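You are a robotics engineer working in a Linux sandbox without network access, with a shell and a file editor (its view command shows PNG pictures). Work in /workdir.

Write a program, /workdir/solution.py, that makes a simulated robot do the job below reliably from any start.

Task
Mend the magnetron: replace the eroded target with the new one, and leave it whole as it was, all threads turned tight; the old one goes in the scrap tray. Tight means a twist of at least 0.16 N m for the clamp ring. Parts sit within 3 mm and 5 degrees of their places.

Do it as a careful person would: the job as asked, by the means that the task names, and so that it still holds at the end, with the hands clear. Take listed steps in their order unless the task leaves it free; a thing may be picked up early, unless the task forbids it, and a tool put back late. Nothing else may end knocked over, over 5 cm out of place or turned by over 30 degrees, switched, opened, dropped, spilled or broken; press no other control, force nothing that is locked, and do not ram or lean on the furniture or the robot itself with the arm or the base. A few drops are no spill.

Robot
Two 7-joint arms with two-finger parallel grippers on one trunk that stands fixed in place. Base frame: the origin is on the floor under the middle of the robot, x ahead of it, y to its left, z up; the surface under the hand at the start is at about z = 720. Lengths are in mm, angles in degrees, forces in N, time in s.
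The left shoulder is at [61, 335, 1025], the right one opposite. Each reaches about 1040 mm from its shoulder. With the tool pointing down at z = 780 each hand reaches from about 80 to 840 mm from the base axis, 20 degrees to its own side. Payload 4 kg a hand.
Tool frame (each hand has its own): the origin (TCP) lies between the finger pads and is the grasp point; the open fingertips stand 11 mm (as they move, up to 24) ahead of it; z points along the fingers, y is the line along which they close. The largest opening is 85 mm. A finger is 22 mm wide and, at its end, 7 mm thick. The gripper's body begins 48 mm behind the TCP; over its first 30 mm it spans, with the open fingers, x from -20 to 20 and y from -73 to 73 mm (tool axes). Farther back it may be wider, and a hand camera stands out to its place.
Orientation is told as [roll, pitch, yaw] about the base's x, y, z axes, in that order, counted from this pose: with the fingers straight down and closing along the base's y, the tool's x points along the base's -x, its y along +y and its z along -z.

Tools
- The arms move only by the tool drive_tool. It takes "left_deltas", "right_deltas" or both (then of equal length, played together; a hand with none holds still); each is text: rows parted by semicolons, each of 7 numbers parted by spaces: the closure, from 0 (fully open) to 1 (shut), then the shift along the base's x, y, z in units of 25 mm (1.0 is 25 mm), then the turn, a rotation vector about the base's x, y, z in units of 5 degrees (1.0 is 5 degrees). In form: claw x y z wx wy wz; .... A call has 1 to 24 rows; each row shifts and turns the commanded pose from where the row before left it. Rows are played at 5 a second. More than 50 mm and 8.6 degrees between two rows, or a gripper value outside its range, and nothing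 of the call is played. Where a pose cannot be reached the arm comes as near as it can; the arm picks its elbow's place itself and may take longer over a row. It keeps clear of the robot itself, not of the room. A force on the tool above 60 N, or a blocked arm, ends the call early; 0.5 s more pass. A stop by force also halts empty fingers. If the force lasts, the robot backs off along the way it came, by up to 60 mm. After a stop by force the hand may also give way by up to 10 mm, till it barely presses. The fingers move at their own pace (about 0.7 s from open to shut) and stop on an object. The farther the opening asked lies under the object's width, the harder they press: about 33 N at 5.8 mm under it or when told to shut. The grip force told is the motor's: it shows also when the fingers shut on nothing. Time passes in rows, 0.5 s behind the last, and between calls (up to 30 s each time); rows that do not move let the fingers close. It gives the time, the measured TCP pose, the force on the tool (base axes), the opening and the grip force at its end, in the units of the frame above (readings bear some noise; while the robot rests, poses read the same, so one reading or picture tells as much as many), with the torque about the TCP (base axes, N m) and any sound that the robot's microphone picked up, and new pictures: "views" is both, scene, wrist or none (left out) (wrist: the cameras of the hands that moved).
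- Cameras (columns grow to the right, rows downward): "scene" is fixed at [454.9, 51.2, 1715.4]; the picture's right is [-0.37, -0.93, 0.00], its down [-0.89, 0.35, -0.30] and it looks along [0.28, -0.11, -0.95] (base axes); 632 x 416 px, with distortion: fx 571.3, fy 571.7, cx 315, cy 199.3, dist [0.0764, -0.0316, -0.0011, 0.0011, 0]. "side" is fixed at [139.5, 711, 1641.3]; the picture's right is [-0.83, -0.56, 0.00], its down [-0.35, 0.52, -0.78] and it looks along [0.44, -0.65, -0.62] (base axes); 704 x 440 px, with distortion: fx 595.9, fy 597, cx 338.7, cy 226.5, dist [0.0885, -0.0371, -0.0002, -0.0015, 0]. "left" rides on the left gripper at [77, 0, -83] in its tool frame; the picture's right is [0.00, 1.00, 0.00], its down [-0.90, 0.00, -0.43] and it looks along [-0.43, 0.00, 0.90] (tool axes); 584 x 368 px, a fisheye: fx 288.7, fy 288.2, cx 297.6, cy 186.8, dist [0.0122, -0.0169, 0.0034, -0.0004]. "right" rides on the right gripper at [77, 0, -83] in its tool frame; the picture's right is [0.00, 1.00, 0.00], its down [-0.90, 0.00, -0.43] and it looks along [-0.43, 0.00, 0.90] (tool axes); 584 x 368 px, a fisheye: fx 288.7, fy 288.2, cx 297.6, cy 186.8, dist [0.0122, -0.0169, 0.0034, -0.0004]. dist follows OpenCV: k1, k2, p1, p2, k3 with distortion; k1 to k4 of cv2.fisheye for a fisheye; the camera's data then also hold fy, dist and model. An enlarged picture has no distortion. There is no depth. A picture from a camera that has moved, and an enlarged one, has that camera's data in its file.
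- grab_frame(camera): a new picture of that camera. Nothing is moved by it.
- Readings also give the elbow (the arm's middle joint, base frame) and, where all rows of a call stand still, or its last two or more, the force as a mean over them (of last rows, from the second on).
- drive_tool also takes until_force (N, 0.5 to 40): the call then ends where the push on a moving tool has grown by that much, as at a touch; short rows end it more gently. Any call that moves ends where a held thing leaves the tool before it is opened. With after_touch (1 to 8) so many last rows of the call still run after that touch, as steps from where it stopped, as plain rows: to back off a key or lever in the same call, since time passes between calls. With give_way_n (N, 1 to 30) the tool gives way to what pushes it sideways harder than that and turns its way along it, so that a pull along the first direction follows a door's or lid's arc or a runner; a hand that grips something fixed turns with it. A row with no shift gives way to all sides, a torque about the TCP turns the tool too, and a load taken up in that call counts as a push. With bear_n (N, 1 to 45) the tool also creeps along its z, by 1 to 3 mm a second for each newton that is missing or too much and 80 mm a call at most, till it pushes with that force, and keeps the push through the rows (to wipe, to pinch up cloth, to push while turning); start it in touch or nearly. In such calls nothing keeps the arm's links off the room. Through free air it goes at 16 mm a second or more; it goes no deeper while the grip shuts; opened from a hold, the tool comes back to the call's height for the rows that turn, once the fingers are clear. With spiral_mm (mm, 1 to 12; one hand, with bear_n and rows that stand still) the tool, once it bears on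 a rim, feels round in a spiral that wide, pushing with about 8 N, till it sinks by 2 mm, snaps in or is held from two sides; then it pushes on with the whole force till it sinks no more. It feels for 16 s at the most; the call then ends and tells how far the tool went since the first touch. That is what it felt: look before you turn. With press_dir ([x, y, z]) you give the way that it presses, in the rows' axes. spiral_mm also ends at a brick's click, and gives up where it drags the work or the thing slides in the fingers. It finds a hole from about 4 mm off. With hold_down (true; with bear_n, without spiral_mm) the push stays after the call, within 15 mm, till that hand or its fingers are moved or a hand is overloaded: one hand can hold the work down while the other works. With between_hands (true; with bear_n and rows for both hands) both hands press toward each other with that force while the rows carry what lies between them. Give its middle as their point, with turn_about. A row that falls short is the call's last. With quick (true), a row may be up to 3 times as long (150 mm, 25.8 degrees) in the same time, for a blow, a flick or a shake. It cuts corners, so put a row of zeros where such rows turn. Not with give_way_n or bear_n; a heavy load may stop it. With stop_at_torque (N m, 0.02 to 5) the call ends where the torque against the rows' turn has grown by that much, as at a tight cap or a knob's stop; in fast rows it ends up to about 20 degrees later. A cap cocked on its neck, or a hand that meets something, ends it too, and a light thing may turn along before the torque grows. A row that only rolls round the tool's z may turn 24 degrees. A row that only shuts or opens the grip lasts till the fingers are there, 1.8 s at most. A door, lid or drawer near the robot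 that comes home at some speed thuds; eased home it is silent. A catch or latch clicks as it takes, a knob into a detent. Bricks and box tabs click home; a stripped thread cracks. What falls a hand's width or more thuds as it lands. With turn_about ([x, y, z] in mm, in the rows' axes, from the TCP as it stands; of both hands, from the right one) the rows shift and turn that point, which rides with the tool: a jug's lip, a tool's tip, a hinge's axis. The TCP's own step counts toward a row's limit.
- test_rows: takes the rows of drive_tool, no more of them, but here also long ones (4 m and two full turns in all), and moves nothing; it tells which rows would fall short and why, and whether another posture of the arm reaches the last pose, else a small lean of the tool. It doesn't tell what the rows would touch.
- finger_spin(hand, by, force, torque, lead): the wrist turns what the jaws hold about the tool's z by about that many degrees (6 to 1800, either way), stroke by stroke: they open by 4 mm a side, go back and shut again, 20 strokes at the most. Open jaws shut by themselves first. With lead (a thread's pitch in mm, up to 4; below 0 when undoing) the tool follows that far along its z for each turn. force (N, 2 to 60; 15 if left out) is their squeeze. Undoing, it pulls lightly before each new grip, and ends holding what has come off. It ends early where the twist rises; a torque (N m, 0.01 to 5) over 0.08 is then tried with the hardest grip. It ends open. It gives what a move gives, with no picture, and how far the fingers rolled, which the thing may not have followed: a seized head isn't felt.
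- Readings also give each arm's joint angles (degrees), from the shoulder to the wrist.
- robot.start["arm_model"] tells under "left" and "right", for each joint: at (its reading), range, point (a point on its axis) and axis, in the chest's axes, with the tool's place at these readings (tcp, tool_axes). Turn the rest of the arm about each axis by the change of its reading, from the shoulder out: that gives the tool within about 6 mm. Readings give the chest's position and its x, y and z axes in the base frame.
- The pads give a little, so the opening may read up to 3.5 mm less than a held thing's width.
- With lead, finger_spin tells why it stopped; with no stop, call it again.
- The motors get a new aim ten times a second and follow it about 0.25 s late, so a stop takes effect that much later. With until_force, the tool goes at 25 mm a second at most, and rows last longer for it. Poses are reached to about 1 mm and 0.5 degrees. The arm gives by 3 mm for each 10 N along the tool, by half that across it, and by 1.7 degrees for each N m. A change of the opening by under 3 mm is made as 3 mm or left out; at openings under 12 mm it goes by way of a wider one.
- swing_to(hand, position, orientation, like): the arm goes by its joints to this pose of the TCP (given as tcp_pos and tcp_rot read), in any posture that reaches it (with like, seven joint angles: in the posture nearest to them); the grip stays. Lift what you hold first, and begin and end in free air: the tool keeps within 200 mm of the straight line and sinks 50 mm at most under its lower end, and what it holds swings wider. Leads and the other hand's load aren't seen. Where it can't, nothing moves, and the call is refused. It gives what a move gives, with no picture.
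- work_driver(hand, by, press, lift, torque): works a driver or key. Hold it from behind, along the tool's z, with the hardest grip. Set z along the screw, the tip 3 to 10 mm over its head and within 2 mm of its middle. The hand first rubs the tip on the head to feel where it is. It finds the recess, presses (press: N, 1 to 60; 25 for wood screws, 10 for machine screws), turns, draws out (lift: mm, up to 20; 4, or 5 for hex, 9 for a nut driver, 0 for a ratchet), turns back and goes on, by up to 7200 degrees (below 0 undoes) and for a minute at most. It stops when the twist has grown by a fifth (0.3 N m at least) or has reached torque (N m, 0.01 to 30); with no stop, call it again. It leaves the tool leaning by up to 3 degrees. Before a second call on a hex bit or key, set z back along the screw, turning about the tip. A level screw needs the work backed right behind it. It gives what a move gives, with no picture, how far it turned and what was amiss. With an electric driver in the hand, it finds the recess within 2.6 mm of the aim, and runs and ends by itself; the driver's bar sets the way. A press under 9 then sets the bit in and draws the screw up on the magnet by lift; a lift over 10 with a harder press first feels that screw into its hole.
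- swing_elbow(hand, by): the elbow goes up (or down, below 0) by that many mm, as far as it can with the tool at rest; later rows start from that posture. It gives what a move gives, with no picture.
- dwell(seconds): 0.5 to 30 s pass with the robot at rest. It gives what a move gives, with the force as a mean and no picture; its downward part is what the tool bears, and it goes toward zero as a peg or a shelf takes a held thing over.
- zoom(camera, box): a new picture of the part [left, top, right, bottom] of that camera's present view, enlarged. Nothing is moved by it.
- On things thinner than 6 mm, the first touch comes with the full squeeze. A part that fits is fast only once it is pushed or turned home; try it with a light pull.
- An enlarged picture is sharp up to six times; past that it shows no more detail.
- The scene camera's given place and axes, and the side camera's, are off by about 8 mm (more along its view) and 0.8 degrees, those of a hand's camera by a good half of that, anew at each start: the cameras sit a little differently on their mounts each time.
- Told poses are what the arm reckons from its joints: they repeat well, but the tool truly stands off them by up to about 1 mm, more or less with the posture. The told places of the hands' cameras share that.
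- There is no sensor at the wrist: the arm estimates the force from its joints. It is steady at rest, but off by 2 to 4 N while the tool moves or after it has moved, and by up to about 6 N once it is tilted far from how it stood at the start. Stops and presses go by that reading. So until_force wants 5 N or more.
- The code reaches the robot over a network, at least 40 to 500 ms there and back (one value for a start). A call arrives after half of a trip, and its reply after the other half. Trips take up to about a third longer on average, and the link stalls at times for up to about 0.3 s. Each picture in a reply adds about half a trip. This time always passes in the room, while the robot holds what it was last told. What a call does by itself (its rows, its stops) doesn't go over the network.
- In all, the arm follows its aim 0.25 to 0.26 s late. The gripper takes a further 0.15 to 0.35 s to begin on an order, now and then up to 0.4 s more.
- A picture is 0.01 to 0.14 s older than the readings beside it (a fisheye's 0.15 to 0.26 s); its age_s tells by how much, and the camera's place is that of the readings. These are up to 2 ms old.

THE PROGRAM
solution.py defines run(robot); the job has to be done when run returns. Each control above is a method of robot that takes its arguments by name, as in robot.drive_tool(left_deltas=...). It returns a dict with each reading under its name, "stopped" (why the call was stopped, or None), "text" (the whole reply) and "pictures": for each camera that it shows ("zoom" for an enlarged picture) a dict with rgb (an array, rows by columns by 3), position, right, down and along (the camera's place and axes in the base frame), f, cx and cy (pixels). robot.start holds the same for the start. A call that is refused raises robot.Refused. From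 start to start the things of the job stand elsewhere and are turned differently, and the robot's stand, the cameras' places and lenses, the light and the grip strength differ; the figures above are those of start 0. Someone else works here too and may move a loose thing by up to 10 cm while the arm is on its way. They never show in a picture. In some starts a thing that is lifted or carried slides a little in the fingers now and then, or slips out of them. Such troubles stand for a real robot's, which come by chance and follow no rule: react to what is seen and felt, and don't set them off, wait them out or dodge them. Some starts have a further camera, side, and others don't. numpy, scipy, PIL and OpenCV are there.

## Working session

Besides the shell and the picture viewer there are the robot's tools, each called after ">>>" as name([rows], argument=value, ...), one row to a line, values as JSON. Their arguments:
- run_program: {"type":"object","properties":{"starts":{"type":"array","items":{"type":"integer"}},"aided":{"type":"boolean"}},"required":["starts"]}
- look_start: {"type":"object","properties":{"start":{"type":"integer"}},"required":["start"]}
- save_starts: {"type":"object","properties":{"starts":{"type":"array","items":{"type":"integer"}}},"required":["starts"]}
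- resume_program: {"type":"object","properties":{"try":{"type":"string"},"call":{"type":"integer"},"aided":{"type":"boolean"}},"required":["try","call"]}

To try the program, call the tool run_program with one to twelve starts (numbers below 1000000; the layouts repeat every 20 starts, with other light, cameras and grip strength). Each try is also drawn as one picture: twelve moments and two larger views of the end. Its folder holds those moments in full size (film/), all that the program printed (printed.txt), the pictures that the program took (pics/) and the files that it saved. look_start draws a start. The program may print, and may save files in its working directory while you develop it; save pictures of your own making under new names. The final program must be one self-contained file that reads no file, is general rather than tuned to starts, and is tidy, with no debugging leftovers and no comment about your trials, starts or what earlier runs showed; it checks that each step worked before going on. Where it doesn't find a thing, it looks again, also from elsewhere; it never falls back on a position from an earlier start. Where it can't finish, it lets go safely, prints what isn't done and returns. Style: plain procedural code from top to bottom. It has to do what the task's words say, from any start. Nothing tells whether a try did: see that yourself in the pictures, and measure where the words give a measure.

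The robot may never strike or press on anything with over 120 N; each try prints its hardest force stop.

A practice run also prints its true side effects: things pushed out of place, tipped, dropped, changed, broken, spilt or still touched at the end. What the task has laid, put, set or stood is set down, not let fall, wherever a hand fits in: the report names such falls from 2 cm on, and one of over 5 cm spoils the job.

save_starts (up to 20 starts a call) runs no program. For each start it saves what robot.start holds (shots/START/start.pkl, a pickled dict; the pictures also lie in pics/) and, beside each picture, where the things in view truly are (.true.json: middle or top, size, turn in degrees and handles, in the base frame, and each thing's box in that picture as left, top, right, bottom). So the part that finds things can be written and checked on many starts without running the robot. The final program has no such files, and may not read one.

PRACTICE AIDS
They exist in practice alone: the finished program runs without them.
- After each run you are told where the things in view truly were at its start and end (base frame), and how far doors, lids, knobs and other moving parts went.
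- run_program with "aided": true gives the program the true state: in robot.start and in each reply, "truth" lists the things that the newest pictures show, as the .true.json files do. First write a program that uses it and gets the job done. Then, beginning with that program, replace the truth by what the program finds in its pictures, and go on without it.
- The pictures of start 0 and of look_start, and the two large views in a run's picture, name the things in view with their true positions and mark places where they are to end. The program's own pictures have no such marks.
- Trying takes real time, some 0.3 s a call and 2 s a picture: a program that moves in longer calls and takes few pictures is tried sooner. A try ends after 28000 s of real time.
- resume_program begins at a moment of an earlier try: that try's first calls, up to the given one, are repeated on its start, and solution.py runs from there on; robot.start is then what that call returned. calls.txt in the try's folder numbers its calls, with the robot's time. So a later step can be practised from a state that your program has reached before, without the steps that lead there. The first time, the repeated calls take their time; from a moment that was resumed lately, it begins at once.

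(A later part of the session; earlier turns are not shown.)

```bash
cd /workdir && cat dev/main.py | sed -n 1,480p
```

```text
"""Replaces the target of a magnetron sputter gun.

The chimney and the ground shield are lifted off, the clamp ring is unscrewed, the eroded target goes
into the scrap tray, the new one into the cathode, and the gun is built up again.

Every part is round. Its pose is (foot, axis): the middle of its lower face and the way its top points.
A hand's pose is [x, y, z, yaw, lean], so that its fingers always close along a level line.
Lengths are in mm and angles in degrees, in the base frame.
"""
import cv2
import numpy as np
from scipy.ndimage import map_coordinates
from scipy.spatial.transform import Rotation as Rot

TABLE = 720.0
TRAVEL_Z, EXAMINE_Z, OVERVIEW_Z = TABLE + 150, TABLE + 165, TABLE + 310
UP = np.array([0.0, 0.0, 1.0])
TOOL_DOWN = np.diag([-1.0, 1.0, -1.0])
SIDE = {"left": 1, "right": -1}

# Half sections of the round things, as corners (radius, height above the foot).
SECTION = {
    "cathode": [(0, 0), (51.75, 0), (51.75, 13.2), (30.1, 13.2), (30.1, 26), (26.1, 26), (26.1, 45), (22.6, 46.5),
                (22.6, 49.6), (21.6, 51), (21.6, 63.2), (20, 64.1), (19.3, 62.5), (0, 62.5)],
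    "old target": [(0, 0), (18.95, 0), (18.95, 8), (0, 8)],
    "new target": [(0, 0), (18.95, 0), (18.95, 8), (0, 8)],
    "ring": [(22.85, 0), (25, 0), (25, 19.4), (16, 19.4), (16, 16.4), (21.85, 16.4), (21.85, 1.1)],
    "shield": [(27.7, 0), (29.6, 0), (29.6, 52), (21.4, 52), (21.4, 56), (20.3, 58.5), (18, 58.5), (18, 49.3),
               (26.65, 49.3), (26.65, 1.4)],
    "chimney": [(21.85, 0), (25, 0), (28, 34), (24.9, 34)],
}
RADIUS = {name: max(r for r, _ in corners) for name, corners in SECTION.items()}
HEIGHT = {name: max(z for _, z in corners) for name, corners in SECTION.items()}
# Height of each foot above the table in the whole gun, and of the grasp point above the foot.
SEAT = {"cathode": 0, "old target": 62.3, "new target": 62.3, "ring": 54, "shield": 26, "chimney": 78}
GRIP = {"old target": 25.5, "new target": 25.5, "ring": 24, "shield": 43, "chimney": 31}
WHOLE_GUN = ["cathode", "old target", "ring", "shield", "chimney"]
THREAD_LENGTH, PITCH, STROKE, TIGHT_TORQUE = 6.0, 2.0, 240, 0.4
TRAY_SIZE, TRAY_RIM, TRAY_FLOOR, STAND_HEIGHT = (130, 100), 25, 4, 24
# A part is turned over by taking it at the first lean and setting it down at the second.
TURNING_LEANS = (50, -40)
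# Shares of an outline that a picture has to show for a thing to count as perhaps there, there, surely there.
PERHAPS, SEEN, SURE = 0.36, 0.46, 0.58

now = {}        # the latest readings
aim = {}        # hand: commanded pose
told = {}       # hand: commanded orientation
claw = {}       # hand: commanded closure
mount = {}      # hand: its first picture and the tool's pose at that time
mount_fix = {}  # hand: measured error of its camera's mount, in tool axes
gun_for = {}    # hand: the gun's foot as that hand reckons it
where = {}      # round thing: (foot, axis) as last seen
scene = {}      # the tray, the spare's stand, places found blocked and the hand last used


# ---------------------------------------------------------------- geometry

def unit(v):
    return v / (np.linalg.norm(v, axis=-1, keepdims=True) + 1e-12)


def at_height(point, z):
    return np.array([point[0], point[1], z], float)


def level_distance(a, b):
    return float(np.hypot(a[0] - b[0], a[1] - b[1]))


def tilt_of(axis):
    return float(np.degrees(np.arccos(np.clip(axis[2], -1, 1))))


def direction(yaw, tilt):
    return attitude(yaw, tilt).apply(UP)


def attitude(yaw, lean):
    return Rot.from_euler("yz", [lean, yaw], degrees=True)


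def frame_of(axis):
    side = unit(np.cross(axis, [0.31, 0.83, 0.46]))
    return np.stack([side, np.cross(axis, side), axis], 1)


def underside(name, axis):
    """Height of a part's lowest point above its foot."""
    return min(z * axis[2] - r * np.hypot(axis[0], axis[1]) for r, z in SECTION[name])


def resting_foot(name, axis, place):
    """The foot of a part that has this axis and rests with its middle over place."""
    return place - at_height(axis * HEIGHT[name] / 2, underside(name, axis))


def middle_of(name):
    foot, axis = where[name]
    return foot + axis * HEIGHT[name] / 2


def top_of(name):
    foot, axis = where[name]
    return foot[2] - underside(name, -axis)


def is_on_gun(name):
    return level_distance(middle_of(name), where["cathode"][0]) < 10


# ---------------------------------------------------------------- finding outlines in pictures

def project(pic, points):
    d = np.asarray(points, float) - pic["position"]
    x, y, z = d @ pic["right"], d @ pic["down"], d @ pic["along"]
    if pic.get("model") == "fisheye":
        r = np.hypot(x, y) + 1e-9
        angle = np.arctan2(r, z)
        scale = angle * np.polyval([*pic["dist"][::-1], 1], angle * angle) / r
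    else:
        scale = 1 / np.maximum(z, 1)
    return np.stack([pic["cx"] + pic["f"] * x * scale, pic["cy"] + pic.get("fy", pic["f"]) * y * scale], -1)


def shape_of(*names):
    """The sections of one thing, or of a stack of the gun's parts, with a raster of what is solid."""
    sections = [np.array(SECTION[name], float) + [0, SEAT[name] - SEAT[names[0]]] for name in names]
    solid = np.zeros((600, 280), np.uint8)
    for section in sections:
        cv2.fillPoly(solid, [np.round(section * 4).astype(np.int32)], 1)
    return {"sections": sections, "solid": cv2.erode(solid, np.ones((5, 5), np.uint8)) > 0,
            "height": max(section[:, 1].max() for section in sections)}


def visible_outline(pic, shape, foot, axis, spacing):
    """Points along the rims and flanks that the camera sees, with their pixels, normals and shares of the whole."""
    frame = frame_of(axis)
    eye = (pic["position"] - foot) @ frame
    distance, bearing = np.hypot(eye[0], eye[1]), np.arctan2(eye[1], eye[0])
    points, tangents = [], []
    for section in shape["sections"]:
        for (r, z), (next_r, next_z) in zip(section, np.roll(section, -1, 0)):
            if r > 0:
                a = np.arange(0, 2 * np.pi, spacing / r)
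                points.append(np.stack([r * np.cos(a), r * np.sin(a), z + 0 * a], 1))
                tangents.append(np.stack([-np.sin(a), np.cos(a), 0 * a], 1))
            if next_z - z > 5:
                r_at_eye = r + (next_r - r) * (eye[2] - z) / (next_z - z)
                steps = np.arange(spacing / 2, next_z - z, spacing)[:, None] / (next_z - z)
                for sign in (-1, 1) if abs(r_at_eye) < distance else ():
                    a = bearing + sign * np.arccos(r_at_eye / distance)
                    start = np.array([r * np.cos(a), r * np.sin(a), z])
                    flank = np.array([next_r * np.cos(a), next_r * np.sin(a), next_z]) - start
                    points.append(start + steps * flank)
                    tangents.append(np.tile(unit(flank), (len(steps), 1)))
    points, tangents = np.concatenate(points), np.concatenate(tangents)
    rays = points[:, None] + unit(eye - points)[:, None] * np.arange(1, 100, 1.5)[:, None]
    rows = np.clip(np.round(rays[..., 2] * 4), -1, 599).astype(int)
    columns = np.clip(np.round(np.hypot(rays[..., 0], rays[..., 1]) * 4), 0, 279).astype(int)
    seen = ~shape["solid"][rows, columns].any(1)
    points, tangents = foot + points[seen] @ frame.T, tangents[seen] @ frame.T
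    pixels = project(pic, points)
    along = project(pic, points + 0.1 * tangents) - pixels
    normals, length = unit(along[:, ::-1] * [1, -1]), np.linalg.norm(along, axis=1) + 1e-9
    # Each direction of edge counts alike, so that parallel lines alone make no match.
    shares = length / (np.square(np.square(normals @ normals.T)) @ length + 1e-9)
    return points, pixels, normals, shares / shares.sum()


def edge_tensor(pic):
    if "tensor" not in pic:
        smooth = cv2.GaussianBlur(16 * np.sqrt(pic["rgb"].astype(np.float32)), (0, 0), 1.0)
        gx, gy = cv2.Sobel(smooth, -1, 1, 0) / 8, cv2.Sobel(smooth, -1, 0, 1) / 8
        pic["tensor"] = (gx * gx).sum(2), (gx * gy).sum(2), (gy * gy).sum(2)
    return pic["tensor"]


def edge_directions(pic, blur):
    """Cosine and sine of twice the direction of the edges, blurred by so many pixels."""
    blur = max(1, round(2 * blur)) / 2
    if ("directions", blur) not in pic:
        xx, xy, yy = edge_tensor(pic)
        pic["directions", blur] = [cv2.GaussianBlur(f / (xx + yy + 9), (0, 0), blur) for f in (xx - yy, 2 * xy)]
    return pic["directions", blur]


def scan(pic, shape, foot, axis, radius, step):
    """Slides an outline sideways over the picture; returns the best (score, foot, axis)."""
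    points, pixels, normals, shares = visible_outline(pic, shape, foot, axis, 6.0)
    span = np.arange(-radius, radius + 0.1, step)
    shifts = np.stack(np.meshgrid(span, span), -1).reshape(-1, 2)
    slopes = np.stack([(project(pic, points + way) - pixels).ravel() for way in np.eye(3)[:2]])
    shifted = (shifts.astype(np.float32) @ slopes.astype(np.float32)).reshape(len(shifts), -1, 2)
    shifted += pixels.astype(np.float32)
    fields = edge_directions(pic, 0.5 * step * pic["f"] / np.linalg.norm(foot - pic["position"]))
    cos2, sin2 = (cv2.remap(field, shifted, None, cv2.INTER_LINEAR) for field in fields)
    nx, ny = normals.T
    scores = cos2 @ (shares * (nx * nx - ny * ny)) + sin2 @ (shares * 2 * nx * ny)
    return scores.max(), foot + at_height(shifts[scores.argmax()], 0), axis


def nearest_edges(pic, pixels, normals, reach):
    """For each pixel, the way along its normal to the likeliest edge within reach, and that edge's strength."""
    offsets = np.arange(-np.ceil(2 * reach) - 1, np.ceil(2 * reach) + 1.5) / 2
    lines = pixels[:, None] + normals[:, None] * offsets[:, None]
    xx, xy, yy = (map_coordinates(t, [lines[..., 1], lines[..., 0]], order=1) for t in edge_tensor(pic))
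    nx, ny = normals[:, :1], normals[:, 1:]
    across = np.maximum(xx * nx * nx + 2 * xy * nx * ny + yy * ny * ny, 0)
    slope = np.sqrt(across)
    before, here, after = slope[:, :-2], slope[:, 1:-1], slope[:, 2:]
    strength = ((here >= before) & (here > after) & (across > 0.85 * (xx + yy))[:, 1:-1]) * here / (here + 3)
    column = (strength * np.exp(-0.5 * (offsets[1:-1] / reach) ** 2)).argmax(1)
    best = np.arange(len(pixels)), column
    peak = (before[best] - after[best]) / (before[best] - 2 * here[best] + after[best] - 1e-9)
    return offsets[column + 1] + 0.25 * np.clip(peak, -1, 1), strength[best]


def fit(pics, shape, foot, axis):
    """Moves and tilts an outline onto the edges of the pictures; returns (score, foot, axis)."""
    frame, half = frame_of(axis), shape["height"] / 2
    first_middle, change, slack = foot + half * axis, np.zeros(5), 8.0
    for window in (3, 2.5, 2, 1.5, 1, 0.7, 0.5, 0.5):
        rows, sides, scores = [np.eye(5) / slack], [-change / slack], []
        for pic in pics:
            points, pixels, normals, shares = visible_outline(pic, shape, foot, axis, 2.5)
            reach = max(1.0, window * pic["f"] / np.linalg.norm(first_middle - pic["position"]))
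            offsets, strength = nearest_edges(pic, pixels, normals, reach)
            match = strength / (1 + (offsets / (0.6 * reach)) ** 2)
            motions = [*np.eye(3), *(np.radians(np.cross(frame[:, k], points - foot - half * axis)) for k in (0, 1))]
            slopes = [100 * ((project(pic, points + 0.01 * motion) - pixels) * normals).sum(1) for motion in motions]
            weights = np.sqrt(match) / (1.5 * reach)
            rows.append(np.stack(slopes, 1) * weights[:, None])
            sides.append(offsets * weights)
            scores.append(match @ shares)
        change = change + np.linalg.lstsq(np.concatenate(rows), np.concatenate(sides), rcond=None)[0]
        axis = Rot.from_rotvec(frame[:, :2] @ change[3:], degrees=True).apply(frame[:, 2])
        foot = first_middle + change[:3] - half * axis
    return float(np.mean(scores)), foot, axis


def best_first(found):
    return sorted(found, key=lambda one: -one[0])


def match_near(pic, shape, foot, axis, radius, rises=(0,)):
    """Fits a shape whose pose is roughly known."""
    guesses = best_first(scan(pic, shape, foot + rise * UP, axis, radius, 1.5) for rise in rises)
    return best_first(fit([pic], shape, *guess[1:]) for guess in guesses[:3])[0]


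def resting_axes(name):
    """The axes of a part that stands, is upside down or lies on its flank."""
    lying = 85 if name == "chimney" else 90
    axes = [UP, -UP] + [direction(yaw, lying) for yaw in range(0, 360, 15)]
    return axes[:1] + axes[2:14] if name.endswith("target") else axes


def identify(pics, name, place):
    """Finds a part in any pose near a place; returns (score, foot, axis)."""
    shape, gun = shape_of(name), where["cathode"][0]
    highest = top_of_gun(name) - TABLE if level_distance(place, gun) < 70 else STAND_HEIGHT
    floors = [at_height(place, TABLE + height) for height in np.arange(0, highest + 7, 12)]
    leaning = [direction(yaw, tilt) for tilt in (18, 36, 54, 72, 108, 126, 144, 162) for yaw in range(0, 360, 24)]
    found = [(0.0, place, UP)]
    for axes in (resting_axes(name), leaning):
        for pic in pics:
            guesses = best_first(scan(pic, shape, resting_foot(name, axis, floor), axis, 40, 2.5)
                                 for axis in axes for floor in floors)
            fits = best_first(fit([pic], shape, *guess[1:]) for guess in guesses[:12])
            found += [fit(pics, shape, *one[1:]) for one in fits[:4]]
        found = best_first(one for one in found if one[0] == 0 or is_possible(name, *one[1:]))
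        if found[0][0] > SURE:
            break
    return found[0]


def is_possible(name, foot, axis):
    """A part can be neither sunk into the table or the gun nor where another part is."""
    middle = foot + axis * HEIGHT[name] / 2
    lowest = foot[2] + underside(name, axis) - TABLE
    if level_distance(middle, where["cathode"][0]) < 15:
        return lowest > SEAT[name] - 3
    others = [other for other in where if other != name]
    return lowest > -8 and all(np.linalg.norm(middle - middle_of(other)) > 20 for other in others)


def likely_places(pic, shape, poses, count):
    """The middles of the best matches in a hand's wide picture; poses are (foot from the place, axis)."""
    matches = []
    for dx in range(-36, 400, 72):
        for dy in range(-396, 397, 72):
            place = at_height(pic["position"] + [dx, dy, 0], TABLE)
            above_fingers = project(pic, place)[1] < 0.66 * len(pic["rgb"])
            if above_fingers:
                matches += [scan(pic, shape, place + foot, axis, 36, 3) for foot, axis in poses]
    places = []
    for _, foot, axis in best_first(matches):
        middle = foot + axis * shape["height"] / 2
        if len(places) < count and all(level_distance(middle, place) > 35 for place in places):
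            places.append(middle)
    return places


def match_tray(pic, place, radius):
    """Lays the tray's rectangle over what is red; returns (score, middle of its floor, yaw)."""
    span = np.arange(-radius - 90, radius + 91, 2.0)
    points = np.stack(np.meshgrid(span + place[0], span + place[1], [TABLE + TRAY_RIM]), -1)[:, :, 0]
    view = cv2.remap(pic["rgb"], project(pic, points).astype(np.float32), None, cv2.INTER_LINEAR).astype(np.float32)
    red, green, blue = np.moveaxis(view, -1, 0)
    is_red = (red > 1.45 * green + 10) & (green < 1.35 * blue + 10)
    # The black fingers, and what lies outside the picture, count neither way.
    votes = np.where(is_red, 1, -1 * (view.max(-1) > 75)).astype(np.float32)
    x, y = np.meshgrid(*[np.arange(-84, 85, 2.0)] * 2)
    found = []
    for yaw in range(0, 180, 3):
        along, across = (x * way[0] + y * way[1] for way in (direction(yaw, 90), direction(yaw + 90, 90)))
        inside = ((abs(along) < TRAY_SIZE[0] / 2) & (abs(across) < TRAY_SIZE[1] / 2)).astype(np.float32)
        scores = cv2.filter2D(votes, -1, inside / inside.sum(), borderType=cv2.BORDER_CONSTANT)
        _, score, _, (column, row) = cv2.minMaxLoc(scores)
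        found.append((score, at_height(points[row, column], TABLE + TRAY_FLOOR), yaw))
    return best_first(found)[0]


# ---------------------------------------------------------------- moving the hands

def tool(hand):
    """The measured grasp point and the tool's axes."""
    turn = Rot.from_euler("xyz", now[hand + "_tcp_rot"], degrees=True)
    return np.array(now[hand + "_tcp_pos"], float), turn.as_matrix() @ TOOL_DOWN


def take_up_aim(hand, about_yaw):
    """Goes on from the measured pose, as the robot does after a stop."""
    roll, lean, yaw = now[hand + "_tcp_rot"]
    told[hand] = Rot.from_euler("xyz", [roll, lean, yaw], degrees=True)
    aim[hand] = np.r_[now[hand + "_tcp_pos"], yaw + 360 * round((about_yaw - yaw) / 360), lean]


def play(robot, hand, poses, **options):
    """Drives a hand through poses; returns why the robot stopped early, or None."""
    for first in range(0, len(poses), 24):
        rows, first_yaw = [], aim[hand][3]
        for pose in poses[first:first + 24]:
            shift, turn = pose[:3] - aim[hand][:3], attitude(*pose[3:]) * told[hand].inv()
            rows.append(" ".join("%.4f" % v for v in [claw[hand], *shift / 25, *turn.as_rotvec(degrees=True) / 5]))
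            aim[hand], told[hand] = pose, attitude(*pose[3:])
        now.update(robot.drive_tool(**{hand + "_deltas": ";".join(rows)}, **options))
        if now["stopped"]:
            take_up_aim(hand, (first_yaw + aim[hand][3]) / 2)
            return now["stopped"]
    return None


def go(robot, hand, position=None, yaw=None, lean=None, step=40, **options):
    """Moves in a straight line, by at most step a row; what is left out stays as it is."""
    start = aim[hand]
    end = np.r_[start[:3] if position is None else position,
                start[3] if yaw is None else yaw, start[4] if lean is None else lean]
    shift, turn = np.linalg.norm(end[:3] - start[:3]), np.linalg.norm(end[3:] - start[3:])
    only_rolls = shift < 3 and start[4] == end[4] == 0
    count = int(np.ceil(max(1, shift / step, turn / (15 if only_rolls else 7.5))))
    return play(robot, hand, list(np.linspace(start, end, count + 1)[1:]), **options)


def set_fingers(robot, hand, opening):
    claw[hand] = 1 - opening / 85
    play(robot, hand, [aim[hand]])


def lag(robot, hand):
    """Lets the hand come to rest; returns what is missing to its aim."""
    now.update(robot.dwell(seconds=0.5))
    return aim[hand][:3] - tool(hand)[0]


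def shoulder(hand):
    return np.array([61.0, 335.0 * SIDE[hand], 1025.0])


def spare_reach(hand, point, z=TRAVEL_Z):
    """How much farther out than point a hand can go at this height, with its fingers down."""
    wrist_above_shoulder = z + 305 - shoulder(hand)[2]
    return np.sqrt(725.0 ** 2 - wrist_above_shoulder ** 2) - level_distance(point, shoulder(hand))


def hand_for(*points):
    """The hand that best reaches all the points or else the first; the one in use is preferred."""
    for wanted in (points, points[:1]):
        margin = {hand: min(spare_reach(hand, point) for point in wanted) for hand in SIDE}
        able = [hand for hand in SIDE if margin[hand] > 0]
        if able:
            return max(able, key=lambda hand: margin[hand] + 110 * (hand == scene["hand"]))
    return max(SIDE, key=margin.get)


def rise(robot, hand):
    if aim[hand][2] < TRAVEL_Z:
        go(robot, hand, at_height(aim[hand], TRAVEL_Z), step=25)


def stow(robot, hand):
    rise(robot, hand)
    go(robot, hand, [380, 400 * SIDE[hand], TABLE + 300], 0, 0)


def travel(robot, hand, point, z, yaw=0):
    """Brings an empty hand over a point, or as near as it reaches, with the other hand out of the way."""
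    if scene["hand"] not in (hand, None):
        stow(robot, scene["hand"])
    scene["hand"] = hand
    short = min(0, spare_reach(hand, point, max(z, TRAVEL_Z)))
    point = at_height(point, z) + short * unit(at_height(point - shoulder(hand), 0))
    if level_distance(point, aim[hand]) > 20 or abs(aim[hand][4]) > 3:
        rise(robot, hand)
        if go(robot, hand, at_height(point, max(z, TRAVEL_Z)), yaw, 0):
            raise RuntimeError("the %s arm met something on its way" % hand)
    go(robot, hand, point, yaw, 0, step=25)


# ---------------------------------------------------------------- looking

def corrected(hand, pic):
    position, axes = tool(hand)
    turn, shift = mount_fix.get(hand, (np.eye(3), np.zeros(3)))
    turn = axes @ turn @ axes.T
    return {**pic, "position": position + turn @ (pic["position"] - position) + axes @ shift,
            **{key: turn @ pic[key] for key in ("right", "down", "along")}}


def wide_view(robot, hand):
    lag(robot, hand)
    return corrected(hand, robot.grab_frame(camera=hand)["pictures"][hand])


def close_up(robot, hand, point, radius):
    """An enlarged picture of what lies within radius of a point."""
    lag(robot, hand)
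    (position, axes), (pic, first_position, first_axes) = tool(hand), mount[hand]
    point = first_position + first_axes @ axes.T @ (point - position)
    size = np.array(pic["rgb"].shape[1::-1])
    half = np.clip(radius * pic["f"] / np.linalg.norm(point - pic["position"]), 48, size[1] / 2)
    centre = np.clip(project(pic, point), half, size - half)
    box = [int(v) for v in (*(centre - half), *(centre + half))]
    return corrected(hand, robot.zoom(camera=hand, box=box)["pictures"]["zoom"])


def overviews(robot, near):
    """Yields (hand, wide picture) from over a place, and then from other points above the table."""
    centre = where["cathode"][0] if where else near
    others = [centre + [dx, dy, 0] for dx in (0, -220) for dy in (0, -300, 300, -560, 560)]
    for point in [near] + sorted(others, key=lambda other: level_distance(other, near)):
        if point is near or level_distance(point, near) > 60:
            hand = hand_for(point)
            travel(robot, hand, np.r_[max(point[0], 330), point[1:]], OVERVIEW_Z)
            yield hand, wide_view(robot, hand)


def find_gun(robot):
    shape = shape_of(*WHOLE_GUN)
    for hand, pic in overviews(robot, np.array([560.0, 0.0, TABLE])):
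        for place in likely_places(pic, shape, [(np.zeros(3), UP)], 3):
            close = close_up(robot, hand, place, 85)
            score, foot, axis = match_near(close, shape, at_height(place, TABLE), UP, 12, (-8, 0, 8))
            if score > PERHAPS and tilt_of(axis) < 5:
                for name in WHOLE_GUN:
                    where[name] = at_height(foot, TABLE + SEAT[name]), UP
                return
    raise RuntimeError("the magnetron is not to be seen")


def calibrate(robot, hand):
    """Looks at the gun from four sides, which tells its axis and the error of the camera's mount apart."""
    shape = shape_of("cathode", *(name for name in GRIP if name in where and is_on_gun(name)))
    gun, half = where["cathode"][0], shape["height"] / 2
    views = []
    for yaw in (0, 90, 180, 270):
        travel(robot, hand, gun, EXAMINE_Z, yaw * SIDE[hand])
        score, foot, axis = match_near(close_up(robot, hand, gun + half * UP, 80), shape, gun, UP, 24, (-10, -5, 0, 5, 10))
        position, axes = tool(hand)
        if score > PERHAPS:
```

```bash
cd /workdir && cat dev/main.py | sed -n 481,940p; cat dev/hooks.py dev/build.sh
```

```text
            views.append((position, axes, axes.T @ (foot + half * axis - position), axes.T @ axis))
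    if len(views) < 3:
        raise RuntimeError("the %s hand's camera cannot make out the magnetron" % hand)
    seen_up, true_up = unit(sum(view[3] for view in views)), unit(sum(view[1].T @ UP for view in views))
    turn = Rot.from_rotvec(np.cross(seen_up, true_up)).as_matrix()
    rows = np.concatenate([np.hstack([axes, -np.eye(3)[:, :2]]) for _, axes, _, _ in views])
    sides = np.concatenate([(TABLE + half) * UP - position - axes @ turn @ seen for position, axes, seen, _ in views])
    solution = np.linalg.lstsq(rows, sides, rcond=None)[0]
    if abs(rows @ solution - sides).max() > 4:
        raise RuntimeError("the %s hand's views of the magnetron do not agree" % hand)
    mount_fix[hand], gun_for[hand] = (turn, solution[:3]), at_height(solution[3:], TABLE)
    for name in [name for name in where if is_on_gun(name)]:
        where[name] = at_height(gun_for[hand], where[name][0][2]), UP


def find_tray(robot, near):
    for hand, pic in overviews(robot, near):
        score, middle, yaw = match_tray(pic, pic["position"] + [100, 0, 0], 300)
        if score > 0.85:
            scene["tray"] = middle, yaw
            return
    raise RuntimeError("the scrap tray is not to be seen")


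def glance(robot, hand, name):
    """Looks whether a standing part is about where it was last seen."""
    foot, axis = where[name]
    if tilt_of(axis) > 10:
        return False
    middle = middle_of(name)
    travel(robot, hand, middle, top_of(name) + 45, aim[hand][3] if level_distance(middle, aim[hand]) < 20 else 0)
    pic = close_up(robot, hand, middle, RADIUS[name] + 32)
    score, foot, axis = match_near(pic, shape_of(name), foot, axis, 12, (-4, 0, 4))
    if score > SEEN and is_possible(name, foot, axis):
        where[name] = foot, axis
        return True
    return False


def examine(robot, hand, name, place):
    """Looks from two sides for a part in any pose near a place."""
    pics = []
    for yaw in (90, 0):
        travel(robot, hand, place, EXAMINE_Z, yaw * SIDE[hand])
        pics.append(close_up(robot, hand, place, 85))
    score, foot, axis = identify(pics, name, place)
    if score > SEEN:
        where[name] = foot, -axis if name.endswith("target") and axis[2] < 0 else axis
        where[name] = foot + (axis - where[name][1]) * HEIGHT[name] / 2, where[name][1]
    return score > SEEN


def places_to_examine(robot, name, near):
    """Yields the places where pictures from high above seem to show a part."""
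    poses = [(resting_foot(name, axis, np.zeros(3)), axis) for axis in resting_axes(name)]
    poses.append((STAND_HEIGHT * UP, UP))
    gun = where["cathode"][0]
    for hand, pic in overviews(robot, near):
        found = []
        for place in likely_places(pic, shape_of(name), poses, 8):
            is_known = any(level_distance(place, middle_of(other)) < 20 for other in where if other != name)
            if not is_known and place[0] < max(gun[0] + 150, scene["tray"][0][0] + 70) and len(found) < 4:
                found.append(identify([close_up(robot, hand, place, 75)], name, place))
                if found[-1][0] > SURE:
                    break
        yield from (foot + axis * HEIGHT[name] / 2 for score, foot, axis in best_first(found) if score > PERHAPS)


def ready_hand(robot, *points):
    hand = hand_for(*points)
    if hand not in mount_fix:
        calibrate(robot, hand)
    return hand


def locate(robot, name, goal):
    """Finds a part, first where it was last seen; returns the hand that is over it and is to take it to goal."""
    gun = where["cathode"][0]
    near = middle_of(name) if name in where else gun
    if name in where:
        hand = ready_hand(robot, near, goal)
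        if glance(robot, hand, name) or examine(robot, hand, name, near):
            return hand
    for place in places_to_examine(robot, name, near):
        hand = ready_hand(robot, place, goal)
        if examine(robot, hand, name, place):
            return hand
    raise RuntimeError("the %s is not to be seen" % name)


# ---------------------------------------------------------------- room for the hand

def top_of_gun(without):
    return max(top_of(name) for name in where if name != without and is_on_gun(name))


def obstacles(without):
    """All that is known to stand on the table, as upright posts (x, y, radius, top)."""
    gun, (tray, yaw) = where["cathode"][0], scene["tray"]
    posts = [(*gun[:2], RADIUS["cathode"], TABLE + 17), (*gun[:2], 30, top_of_gun(without)),
             (*tray[:2], TRAY_SIZE[1] / 2, tray[2])]
    along, across = direction(yaw, 90) * TRAY_SIZE[0] / 2, direction(yaw + 90, 90) * TRAY_SIZE[1] / 2
    for t in np.linspace(-1, 1, 17):
        walls = (t * along + across, t * along - across, t * across + along, t * across - along)
        posts += [(*(tray + wall)[:2], 2, TABLE + TRAY_RIM) for wall in walls]
    for name in where:
        if name != without and not is_on_gun(name):
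            radius = np.hypot(RADIUS[name], np.hypot(*where[name][1][:2]) * HEIGHT[name] / 2)
            posts.append((*middle_of(name)[:2], radius, top_of(name)))
    return np.array(posts + scene["stand"] + scene["blocked"])


def crowding(posts, point, yaw, lean, opening):
    """How far the open hand, taken as a set of balls, comes too near the posts and the table."""
    y = opening / 2
    half = [(6, y + 5, 13, 5), (-6, y + 5, 13, 5), (4, y + 7, 0, 7), (-4, y + 7, 0, 7), (0, y + 7, -15, 10),
            (0, y + 17, -35, 14), (0, y + 15, -60, 16), (62, 25, -135, 30)]
    balls = np.array(half + [(x, -y, z, r) for x, y, z, r in half]
                     + [(0, 0, -90, 42), (0, 0, -150, 45), (0, 0, -210, 45), (79, 0, -96, 26)])
    centres = point + attitude(yaw, lean).apply(balls[:, :3] @ TOOL_DOWN)
    beside = np.linalg.norm(centres[:, None, :2] - posts[:, :2], axis=2) - posts[:, 2]
    gaps = np.hypot(np.maximum(beside, 0), np.maximum(centres[:, 2:] - posts[:, 3], 0)).min(1) - balls[:, 3]
    over_table = centres[:, 2] - balls[:, 3] - TABLE
    return float(np.square(np.maximum(6 - gaps, 0)).sum() + np.square(np.minimum(over_table, 0)).sum())


def free_spot(name, hands, near, room, ahead):
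    """The point of the table nearest to near that has room round it, so far in front of the gun."""
    gun, posts = where["cathode"][0], obstacles(name)
    spots = [gun + [-dx, dy, 0] for dx in range(ahead, 271, 10) for dy in range(-400, 401, 10)
             if abs(dy) < 240 or dx > 160]
    spots = np.array([spot for spot in spots if all(20 < spare_reach(hand, spot) < 340 for hand in hands)])
    gaps = (np.linalg.norm(spots[:, None, :2] - posts[:, :2], axis=2) - posts[:, 2]).min(1)
    costs = np.linalg.norm(spots[:, :2] - near[:2], axis=1) + 20 * np.maximum(room - gaps, 0)
    return spots[costs.argmin()]


def turning_yaw(hand, place):
    """The yaw at which the hand leans across the line from its shoulder, where the wrist is freest."""
    x, y, _ = place - shoulder(hand)
    return np.degrees(np.arctan2(y, x)) + 90 * SIDE[hand]


def grip_point(name, yaw, lean):
    """Where the grasp point goes: toward the end that faces the hand, and clear of what the part rests on."""
    axis, to_hand = where[name][1], direction(yaw, lean)
    along = to_hand @ axis
    return middle_of(name) + np.clip(2 * along, -1, 1) * (GRIP[name] - HEIGHT[name] / 2) * axis + 7 * (to_hand - along * axis)


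def choose_grip(hand, name, failed_yaws):
    """The yaw and lean with most room that take a part along its axis or square to it."""
    axis, posts = where[name][1], obstacles(name)
    if np.hypot(axis[0], axis[1]) < 0.06:
        grips = [(yaw * SIDE[hand], 0) for yaw in range(0, 180, 10)]
    else:
        bearing = np.degrees(np.arctan2(axis[1], axis[0]))
        yaws = [bearing + turn for turn in range(-360, 361, 180) if -5 <= (bearing + turn) * SIDE[hand] <= 275]
        grips = [(yaw, (np.degrees(np.arctan2(axis @ direction(yaw, 90), axis[2])) + 45) % 90 - 45) for yaw in yaws]

    def cost(grip):
        repeats = sum(np.cos(np.radians(grip[0] - yaw)) ** 8 for yaw in failed_yaws)
        return crowding(posts, grip_point(name, *grip), *grip, 2 * RADIUS[name] + 14) + 40 * repeats + abs(grip[0]) / 200

    return min(grips, key=cost)


# ---------------------------------------------------------------- handling a part

def is_held(hand, name):
    return abs(now[hand + "_opening"] - (2 * RADIUS[name] - 2)) < 4.2


def let_go(robot, hand, name):
    set_fingers(robot, hand, 2 * RADIUS[name] + 12)
    go(robot, hand, aim[hand][:3] + 45 * direction(*aim[hand][3:]), step=15)


def grasp(robot, hand, name, yaw, lean):
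    """Takes a part from above it; returns whether it is in the fingers."""
    point = grip_point(name, yaw, lean)
    claw[hand] = 1 - (2 * RADIUS[name] + 14) / 85
    go(robot, hand, yaw=yaw)
    go(robot, hand, point + 45 * direction(yaw, lean), yaw, lean, step=25)
    error = lag(robot, hand)
    if np.linalg.norm(error) > 6:
        raise RuntimeError("the %s is out of reach" % name)
    if not go(robot, hand, point + error, step=4, until_force=10):
        set_fingers(robot, hand, 0)
        if is_held(hand, name):
            return True
    let_go(robot, hand, name)
    return False


def hold_of(hand, name):
    """The part's middle and axis in tool axes; the pads centre it between them."""
    position, axes = tool(hand)
    return (middle_of(name) - position) @ axes * [1, 0, 1], unit(where[name][1] @ axes * [1, 0, 1])


def follow(hand, name, hold):
    """Notes where a held part is now."""
    position, axes = tool(hand)
    where[name] = position + axes @ (hold[0] - hold[1] * HEIGHT[name] / 2), axes @ hold[1]


def point_for(name, hold, place, yaw, lean):
    """The grasp point at which a held part just rests on a place."""
    axes = attitude(yaw, lean).as_matrix() @ TOOL_DOWN
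    return resting_foot(name, axes @ hold[1], place) - axes @ (hold[0] - hold[1] * HEIGHT[name] / 2)


def carry(robot, hand, name, hold, place, yaw, lean, height):
    """Lifts a held part till its underside is at height and takes it over a place; returns whether it got there."""
    lifted = point_for(name, hold, at_height(place, height), *aim[hand][3:])
    stopped = go(robot, hand, at_height(aim[hand], max(lifted[2], aim[hand][2])), step=5, until_force=25)
    stopped = stopped or go(robot, hand, point_for(name, hold, at_height(place, height), yaw, lean), yaw, lean, step=15)
    follow(hand, name, hold)
    return not stopped and is_held(hand, name)


def lower(robot, hand, name, hold, place):
    """Lowers a held part till it touches; returns how far above the place that was."""
    point = point_for(name, hold, place, *aim[hand][3:])
    below = point + lag(robot, hand) * [1, 1, 0]
    if not go(robot, hand, at_height(below, min(aim[hand][2], point[2] + 10)), step=4, until_force=8):
        go(robot, hand, below - 8 * UP, step=2, until_force=6)
    follow(hand, name, hold)
    return tool(hand)[0][2] - point[2]


def seat(robot, hand, name, hold, place):
    """Looks how the part sits in the fingers, sets it upright over the gun's axis and eases it home."""
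    pic = close_up(robot, hand, middle_of(name), RADIUS[name] + 24)
    score, foot, axis = match_near(pic, shape_of(name), *where[name], 9, (-9, -6, -3, 0, 3))
    if score > PERHAPS:
        position, axes = tool(hand)
        hold = (foot + axis * HEIGHT[name] / 2 - position) @ axes, unit(axis @ axes * [1, 0, 1])
    yaw, askew = aim[hand][3], np.degrees(np.arctan2(hold[1][0], -hold[1][2]))
    lean = askew if abs(askew) > 1 else 0
    go(robot, hand, point_for(name, hold, at_height(place, top_of_gun(name) + 4), yaw, lean), yaw, lean, step=4)
    if is_held(hand, name) and lower(robot, hand, name, hold, place) > 1.2 and is_held(hand, name):
        play(robot, hand, [aim[hand]] * 2, bear_n=10, spiral_mm=3, press_dir=[0, 0, -1])
        take_up_aim(hand, yaw)
        follow(hand, name, hold)


def place_for(hand, name, goal):
    gun = gun_for.get(hand, where["cathode"][0])
    if goal == "gun":
        return gun + (SEAT[name] + (THREAD_LENGTH if name == "ring" else 0)) * UP
    if goal == "tray":
        return scene["tray"][0]
    if goal == "turning place":
        return free_spot(name, [hand], middle_of(name), 165, 190)
    return free_spot(name, SIDE, gun - [15, 0, 0], 75, 0)


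def deliver(robot, hand, name, goal, yaw, lean=0):
    """Takes a held part to goal, sets it down and lets go; a place that turns out to be taken is given up."""
    hold = hold_of(hand, name)
    for _ in range(3):
        place = place_for(hand, name, goal)
        stays = level_distance(place, middle_of(name)) < 25 and goal == "turning place"
        height = TABLE + 25 if stays else max(TABLE + 70, top_of_gun(name) + 9)
        if not carry(robot, hand, name, hold, place, yaw, lean, height):
            break
        if goal == "gun":
            seat(robot, hand, name, hold, place)
            break
        if goal == "tray":
            score, *tray = match_tray(wide_view(robot, hand), place, 120)
            if score > 0.3 and level_distance(tray[0], place) > 4:
                scene["tray"] = tray
                continue
        if abs(lower(robot, hand, name, hold, place)) < 8 or not is_held(hand, name):
            break
        scene["blocked"].append((*place[:2], 30, TABLE + 60))
    if is_held(hand, name):
        if where[name][0][2] + underside(name, where[name][1]) > place[2] + 8 and not now["stopped"]:
            go(robot, hand, at_height(aim[hand], TABLE + 15), step=3, until_force=8)
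            follow(hand, name, hold)
    else:
        now.update(robot.dwell(seconds=2))
        where[name] = at_height(middle_of(name), TABLE + 20), direction(0, 90)
    let_go(robot, hand, name)


def has_arrived(hand, name, goal):
    foot, axis = where[name]
    if goal == "table":
        return tilt_of(axis) < 3 and abs(foot[2] - TABLE) < 2.5 and level_distance(foot, scene["tray"][0]) > 70
    place = place_for(hand, name, goal)
    if goal == "tray":
        return tilt_of(axis) < 4 and abs(foot[2] - place[2]) < 2.5 and level_distance(foot, place) < 12
    return tilt_of(axis) < 2.2 and abs(foot[2] - place[2]) < 1.4 and level_distance(foot, place) < 2.5


def put(robot, name, goal):
    """Brings a part upright to the "gun", the "tray" or the "table", whatever becomes of it on the way."""
    failed_yaws = []
    for _ in range(14):
        end = place_for(scene["hand"], name, goal)
        hand = locate(robot, name, end)
        if has_arrived(hand, name, goal):
            return hand
        axis, middle = where[name][1], middle_of(name)
        yaw, lean = choose_grip(hand, name, failed_yaws)
        if tilt_of(axis) < 45:
            step = (goal if spare_reach(hand, end) > 0 else "table", yaw)
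        else:
            across = turning_yaw(hand, place_for(hand, name, "turning place"))
            is_lying, ahead = tilt_of(axis) < 135, direction(across, 90)
            is_aligned = axis @ ahead > 0.95 if is_lying else axis[2] < -0.99
            if is_aligned and level_distance(middle, place_for(hand, name, "turning place")) < 20:
                yaw = across + is_lying * np.degrees(np.arcsin(np.cross(ahead, unit(at_height(axis, 0)))[2]))
                lean = TURNING_LEANS[0] + is_lying * (tilt_of(axis) - 90)
                step = ("turning place", yaw, TURNING_LEANS[1])
            else:
                is_reversed = is_lying and axis @ direction(yaw, 90) < 0
                step = ("turning place", across + 180 * SIDE[hand] * is_reversed)
        if grasp(robot, hand, name, yaw, lean):
            deliver(robot, hand, name, *step)
        else:
            failed_yaws.append(yaw)
    raise RuntimeError("the %s could not be brought to the %s" % (name, goal))


# ---------------------------------------------------------------- the clamp ring

def take_ring(robot, hand, angle):
    """Brings the open fingers round the ring on its thread, at the yaw from which a stroke of angle begins."""
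    where["ring"] = at_height(gun_for[hand], where["ring"][0][2]), UP
    if not grasp(robot, hand, "ring", stroke_start(hand, angle), 0):
        raise RuntimeError("the clamp ring cannot be gripped")


def stroke_start(hand, angle):
    return 135 * SIDE[hand] - angle / 2


def stroke(robot, hand, angle, **options):
    """Turns the ring by angle about the upright, following its thread; the hand first swings back if need be."""
    start = stroke_start(hand, angle)
    if abs(aim[hand][3] - start) > 1:
        set_fingers(robot, hand, 62)
        go(robot, hand, yaw=start, lean=0)
        set_fingers(robot, hand, 0)
    if not is_held(hand, "ring"):
        raise RuntimeError("the clamp ring is not in the fingers")
    return go(robot, hand, aim[hand][:3] + PITCH * angle / 360 * UP, start + angle, **options)


def remove_ring(robot):
    """Unscrews the ring till a light pull lifts it, and sets it on the table."""
    hand = locate(robot, "ring", where["cathode"][0])
    take_ring(robot, hand, STROKE)
    hold = hold_of(hand, "ring")
    for count in range(1, 11):
        stroke(robot, hand, STROKE)
        if count * STROKE > 360 * (THREAD_LENGTH / PITCH + 0.5):
            before = aim[hand][:3]
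            if not go(robot, hand, before + 6 * UP, step=1, until_force=8) or not is_held(hand, "ring"):
                follow(hand, "ring", hold)
                deliver(robot, hand, "ring", "table", aim[hand][3])
                put(robot, "ring", "table")
                return
            go(robot, hand, before, lean=0)
    raise RuntimeError("the clamp ring does not come off")


def tighten_ring(robot, hand):
    """Screws the ring down till it turns no farther at TIGHT_TORQUE; returns whether it then sits in its place."""
    take_ring(robot, hand, -STROKE)
    for _ in range(int(360 * THREAD_LENGTH / PITCH / STROKE)):
        if stroke(robot, hand, -STROKE, stop_at_torque=0.5):
            break
    is_tight = False
    for _ in range(5):
        yaw, wrist = aim[hand][3], now[hand + "_joint angles"][6]
        now.update(robot.finger_spin(hand=hand, by=400, force=30, lead=PITCH, torque=TIGHT_TORQUE))
        take_up_aim(hand, yaw - SIDE[hand] * (now[hand + "_joint angles"][6] - wrist))
        is_tight = "torque" in (now["stopped"] or "") and abs(now["fingers rolled"]) < 30
        if is_tight:
            break
    let_go(robot, hand, "ring")
    where["ring"] = gun_for[hand] + SEAT["ring"] * UP, UP
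    locate(robot, "ring", where["cathode"][0])
    foot, axis = where["ring"]
    return is_tight and is_on_gun("ring") and abs(foot[2] - TABLE - SEAT["ring"]) < 1.3 and tilt_of(axis) < 2.2


def clamp_new_target(robot):
    for _ in range(3):
        put(robot, "new target", "gun")
        if tighten_ring(robot, put(robot, "ring", "gun")):
            return
        remove_ring(robot)
    raise RuntimeError("the clamp ring does not tighten in its place")


# ---------------------------------------------------------------- the job

def look_round(robot):
    """Finds the gun, the scrap tray and the new target."""
    for hand in SIDE:
        stow(robot, hand)
    find_gun(robot)
    gun = where["cathode"][0]
    ready_hand(robot, gun)
    find_tray(robot, gun)
    locate(robot, "new target", gun)
    foot = where["new target"][0]
    scene["stand"] = [(*foot[:2], 26, TABLE + 4), (*foot[:2], 13, foot[2])]


def stand_back(robot):
    """Sets down whatever is still in the fingers and takes the hand away."""
    hand = scene["hand"]
    if hand:
        if claw[hand] == 1 and now[hand + "_opening"] > 10:
            go(robot, hand, at_height(aim[hand], TABLE + 15), step=2, until_force=6)
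            set_fingers(robot, hand, min(85, now[hand + "_opening"] + 14))
        stow(robot, hand)


def run(robot):
    for state in (mount_fix, gun_for, where):
        state.clear()
    now.update(robot.start)
    scene.update(hand=None, stand=[], blocked=[])
    for hand in SIDE:
        take_up_aim(hand, 0)
        claw[hand] = 0
        mount[hand] = robot.start["pictures"][hand], *tool(hand)
    steps = [
        ("find the things", look_round, ()),
        ("take off the chimney", put, ("chimney", "table")),
        ("take off the ground shield", put, ("shield", "table")),
        ("unscrew the clamp ring", remove_ring, ()),
        ("put the eroded target in the scrap tray", put, ("old target", "tray")),
        ("fit the new target and tighten the clamp ring", clamp_new_target, ()),
        ("put back the ground shield", put, ("shield", "gun")),
        ("put back the chimney", put, ("chimney", "gun")),
    ]
    for index, (_, step, arguments) in enumerate(steps):
        try:
            step(robot, *arguments)
        except (RuntimeError, robot.Refused) as trouble:
            print("Stopped: %s. Not done: %s." % (trouble, "; ".join(text for text, _, _ in steps[index:])))
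            break
    else:
        print("The magnetron has its new target and is whole again; the eroded one is in the scrap tray.")
    stand_back(robot)


# ======== development hooks
import pickle, builtins, time, functools
np.set_printoptions(suppress=True, linewidth=200, precision=1, floatmode='fixed')
TRUE = {}; COUNT = [0]; DEPTH = [0]; SAVE = True
TNAME = {'chimney':'gun chimney','shield':'ground shield','ring':'clamp ring','old target':'eroded target','new target':'target'}
def log(*a):
    with open('log.txt', 'a') as f: builtins.print('%6.1f' % now.get('time', 0), '  ' * DEPTH[0] + ' '.join(str(x) for x in a), file=f)
def show(v):
    if isinstance(v, dict): return '{}'
    if isinstance(v, (float, np.floating)): return '%.2f' % v
    if isinstance(v, np.ndarray): return str(v) if v.ndim == 1 and abs(np.linalg.norm(v) - 1) > 1e-6 else 'T%.1f@%d' % (tilt_of(v), np.degrees(np.arctan2(v[1], v[0]))) if v.ndim == 1 else 'M'
    if isinstance(v, (tuple, list)): return '(' + ','.join(show(x) for x in v) + ')'
    return str(v) if isinstance(v, (str, int, bool, np.bool_, type(None))) else ''
def traced(name, enter=False, extra=None):
    f = globals()[name]
    @functools.wraps(f)
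    def g(*a, **k):
        if enter: log('>', name, *[show(x) for x in a])
        DEPTH[0] += enter; t0 = time.time()
        try: r = f(*a, **k)
        finally: DEPTH[0] -= enter
        if not enter or r is not None or extra: log(name, *([] if enter else [show(x) for x in a]), '->', show(r), extra(*a) if extra else '', '(%.0fs)' % (time.time() - t0) if time.time() - t0 > 3 and name in ('identify', 'likely_places') else '')
        return r
    globals()[name] = g
def vs(robot, hand, name, *a):
    t = TRUE.get(TNAME[name])
    return name in where and 'mid %s %s' % (middle_of(name), show(where[name][1])) + (' TRUE %s tilt %s' % (t['centre'], t['tilt']) if t else '')
def state(robot, hand, *a):
    return 'op %s F %s p %s r %s j7 %s' % (now[hand + '_opening'], now[hand + '_force'], now[hand + '_tcp_pos'], now[hand + '_tcp_rot'], now[hand + '_joint angles'][6])
_corrected = corrected
def corrected(hand, pic):
    p = _corrected(hand, pic); COUNT[0] += 1
    if SAVE:
        d = {k: v for k, v in p.items() if k != 'rgb'}; d['png'] = cv2.imencode('.jpg', p['rgb'][:, :, ::-1], [1, 97])[1]
        pickle.dump(dict(tag='t%d' % now['time'], hand=hand, pic=d, where=dict(where), scene=dict(scene), truth=list(TRUE.values()), now={k: v for k, v in now.items() if k.startswith(('left', 'right', 'time'))}), open('ds_%03d.pkl' % COUNT[0], 'wb'))
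    log('pic', COUNT[0]); return p
_play = play
def play(robot, hand, poses, **o):
    r = _play(robot, hand, poses, **o); e = np.linalg.norm(aim[hand][:3] - tool(hand)[0]); j = now[hand + '_joint angles']
    if r and 'as much as was asked' not in r or e > 5 or abs(j[6]) > 172 or 'spiral_mm' in o: log('!! play', hand, o, r, 'err %.1f' % e, 'aim', aim[hand], j)
    return r
class Spy:
    def __init__(s, r): s.r = r
    def __getattr__(s, n):
        f = getattr(s.r, n)
        if n in ('start', 'Refused'): return f
        def g(**k):
            r = f(**k)
            if n in ('zoom', 'grab_frame'): TRUE.clear(); TRUE.update({t['name']: t for t in r.get('truth') or []})
            if n == 'finger_spin': log('spin', r.get('fingers rolled'), r['stopped'])
            if 'sound' in r['text'] or 'heard' in r['text']: log('SOUND', [l for l in r['text'].split('\n') if 'sound' in l or 'heard' in l])
            return r
        return g
for n in ('put', 'remove_ring', 'tighten_ring', 'find_gun', 'find_tray'): traced(n, True)
traced('calibrate', True, lambda r, h: 'shift %s rot %s gun %s' % (mount_fix[h][1], np.round(Rot.from_matrix(mount_fix[h][0]).as_rotvec(degrees=True) * 10), gun_for[h]))
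traced('deliver', True, state)
for n in ('match_near', 'identify', 'likely_places', 'match_tray'): traced(n)
for n in ('glance', 'examine'): traced(n, False, vs)
for n in ('grasp', 'carry', 'lower'): traced(n, False, state)
_run = run
def run(robot):
    _run(Spy(robot)); log('END')
#!/bin/sh
cd /workdir; cat dev/main.py dev/hooks.py "$@" > solution.py; python3 -c "import ast;ast.parse(open('solution.py').read())"
```

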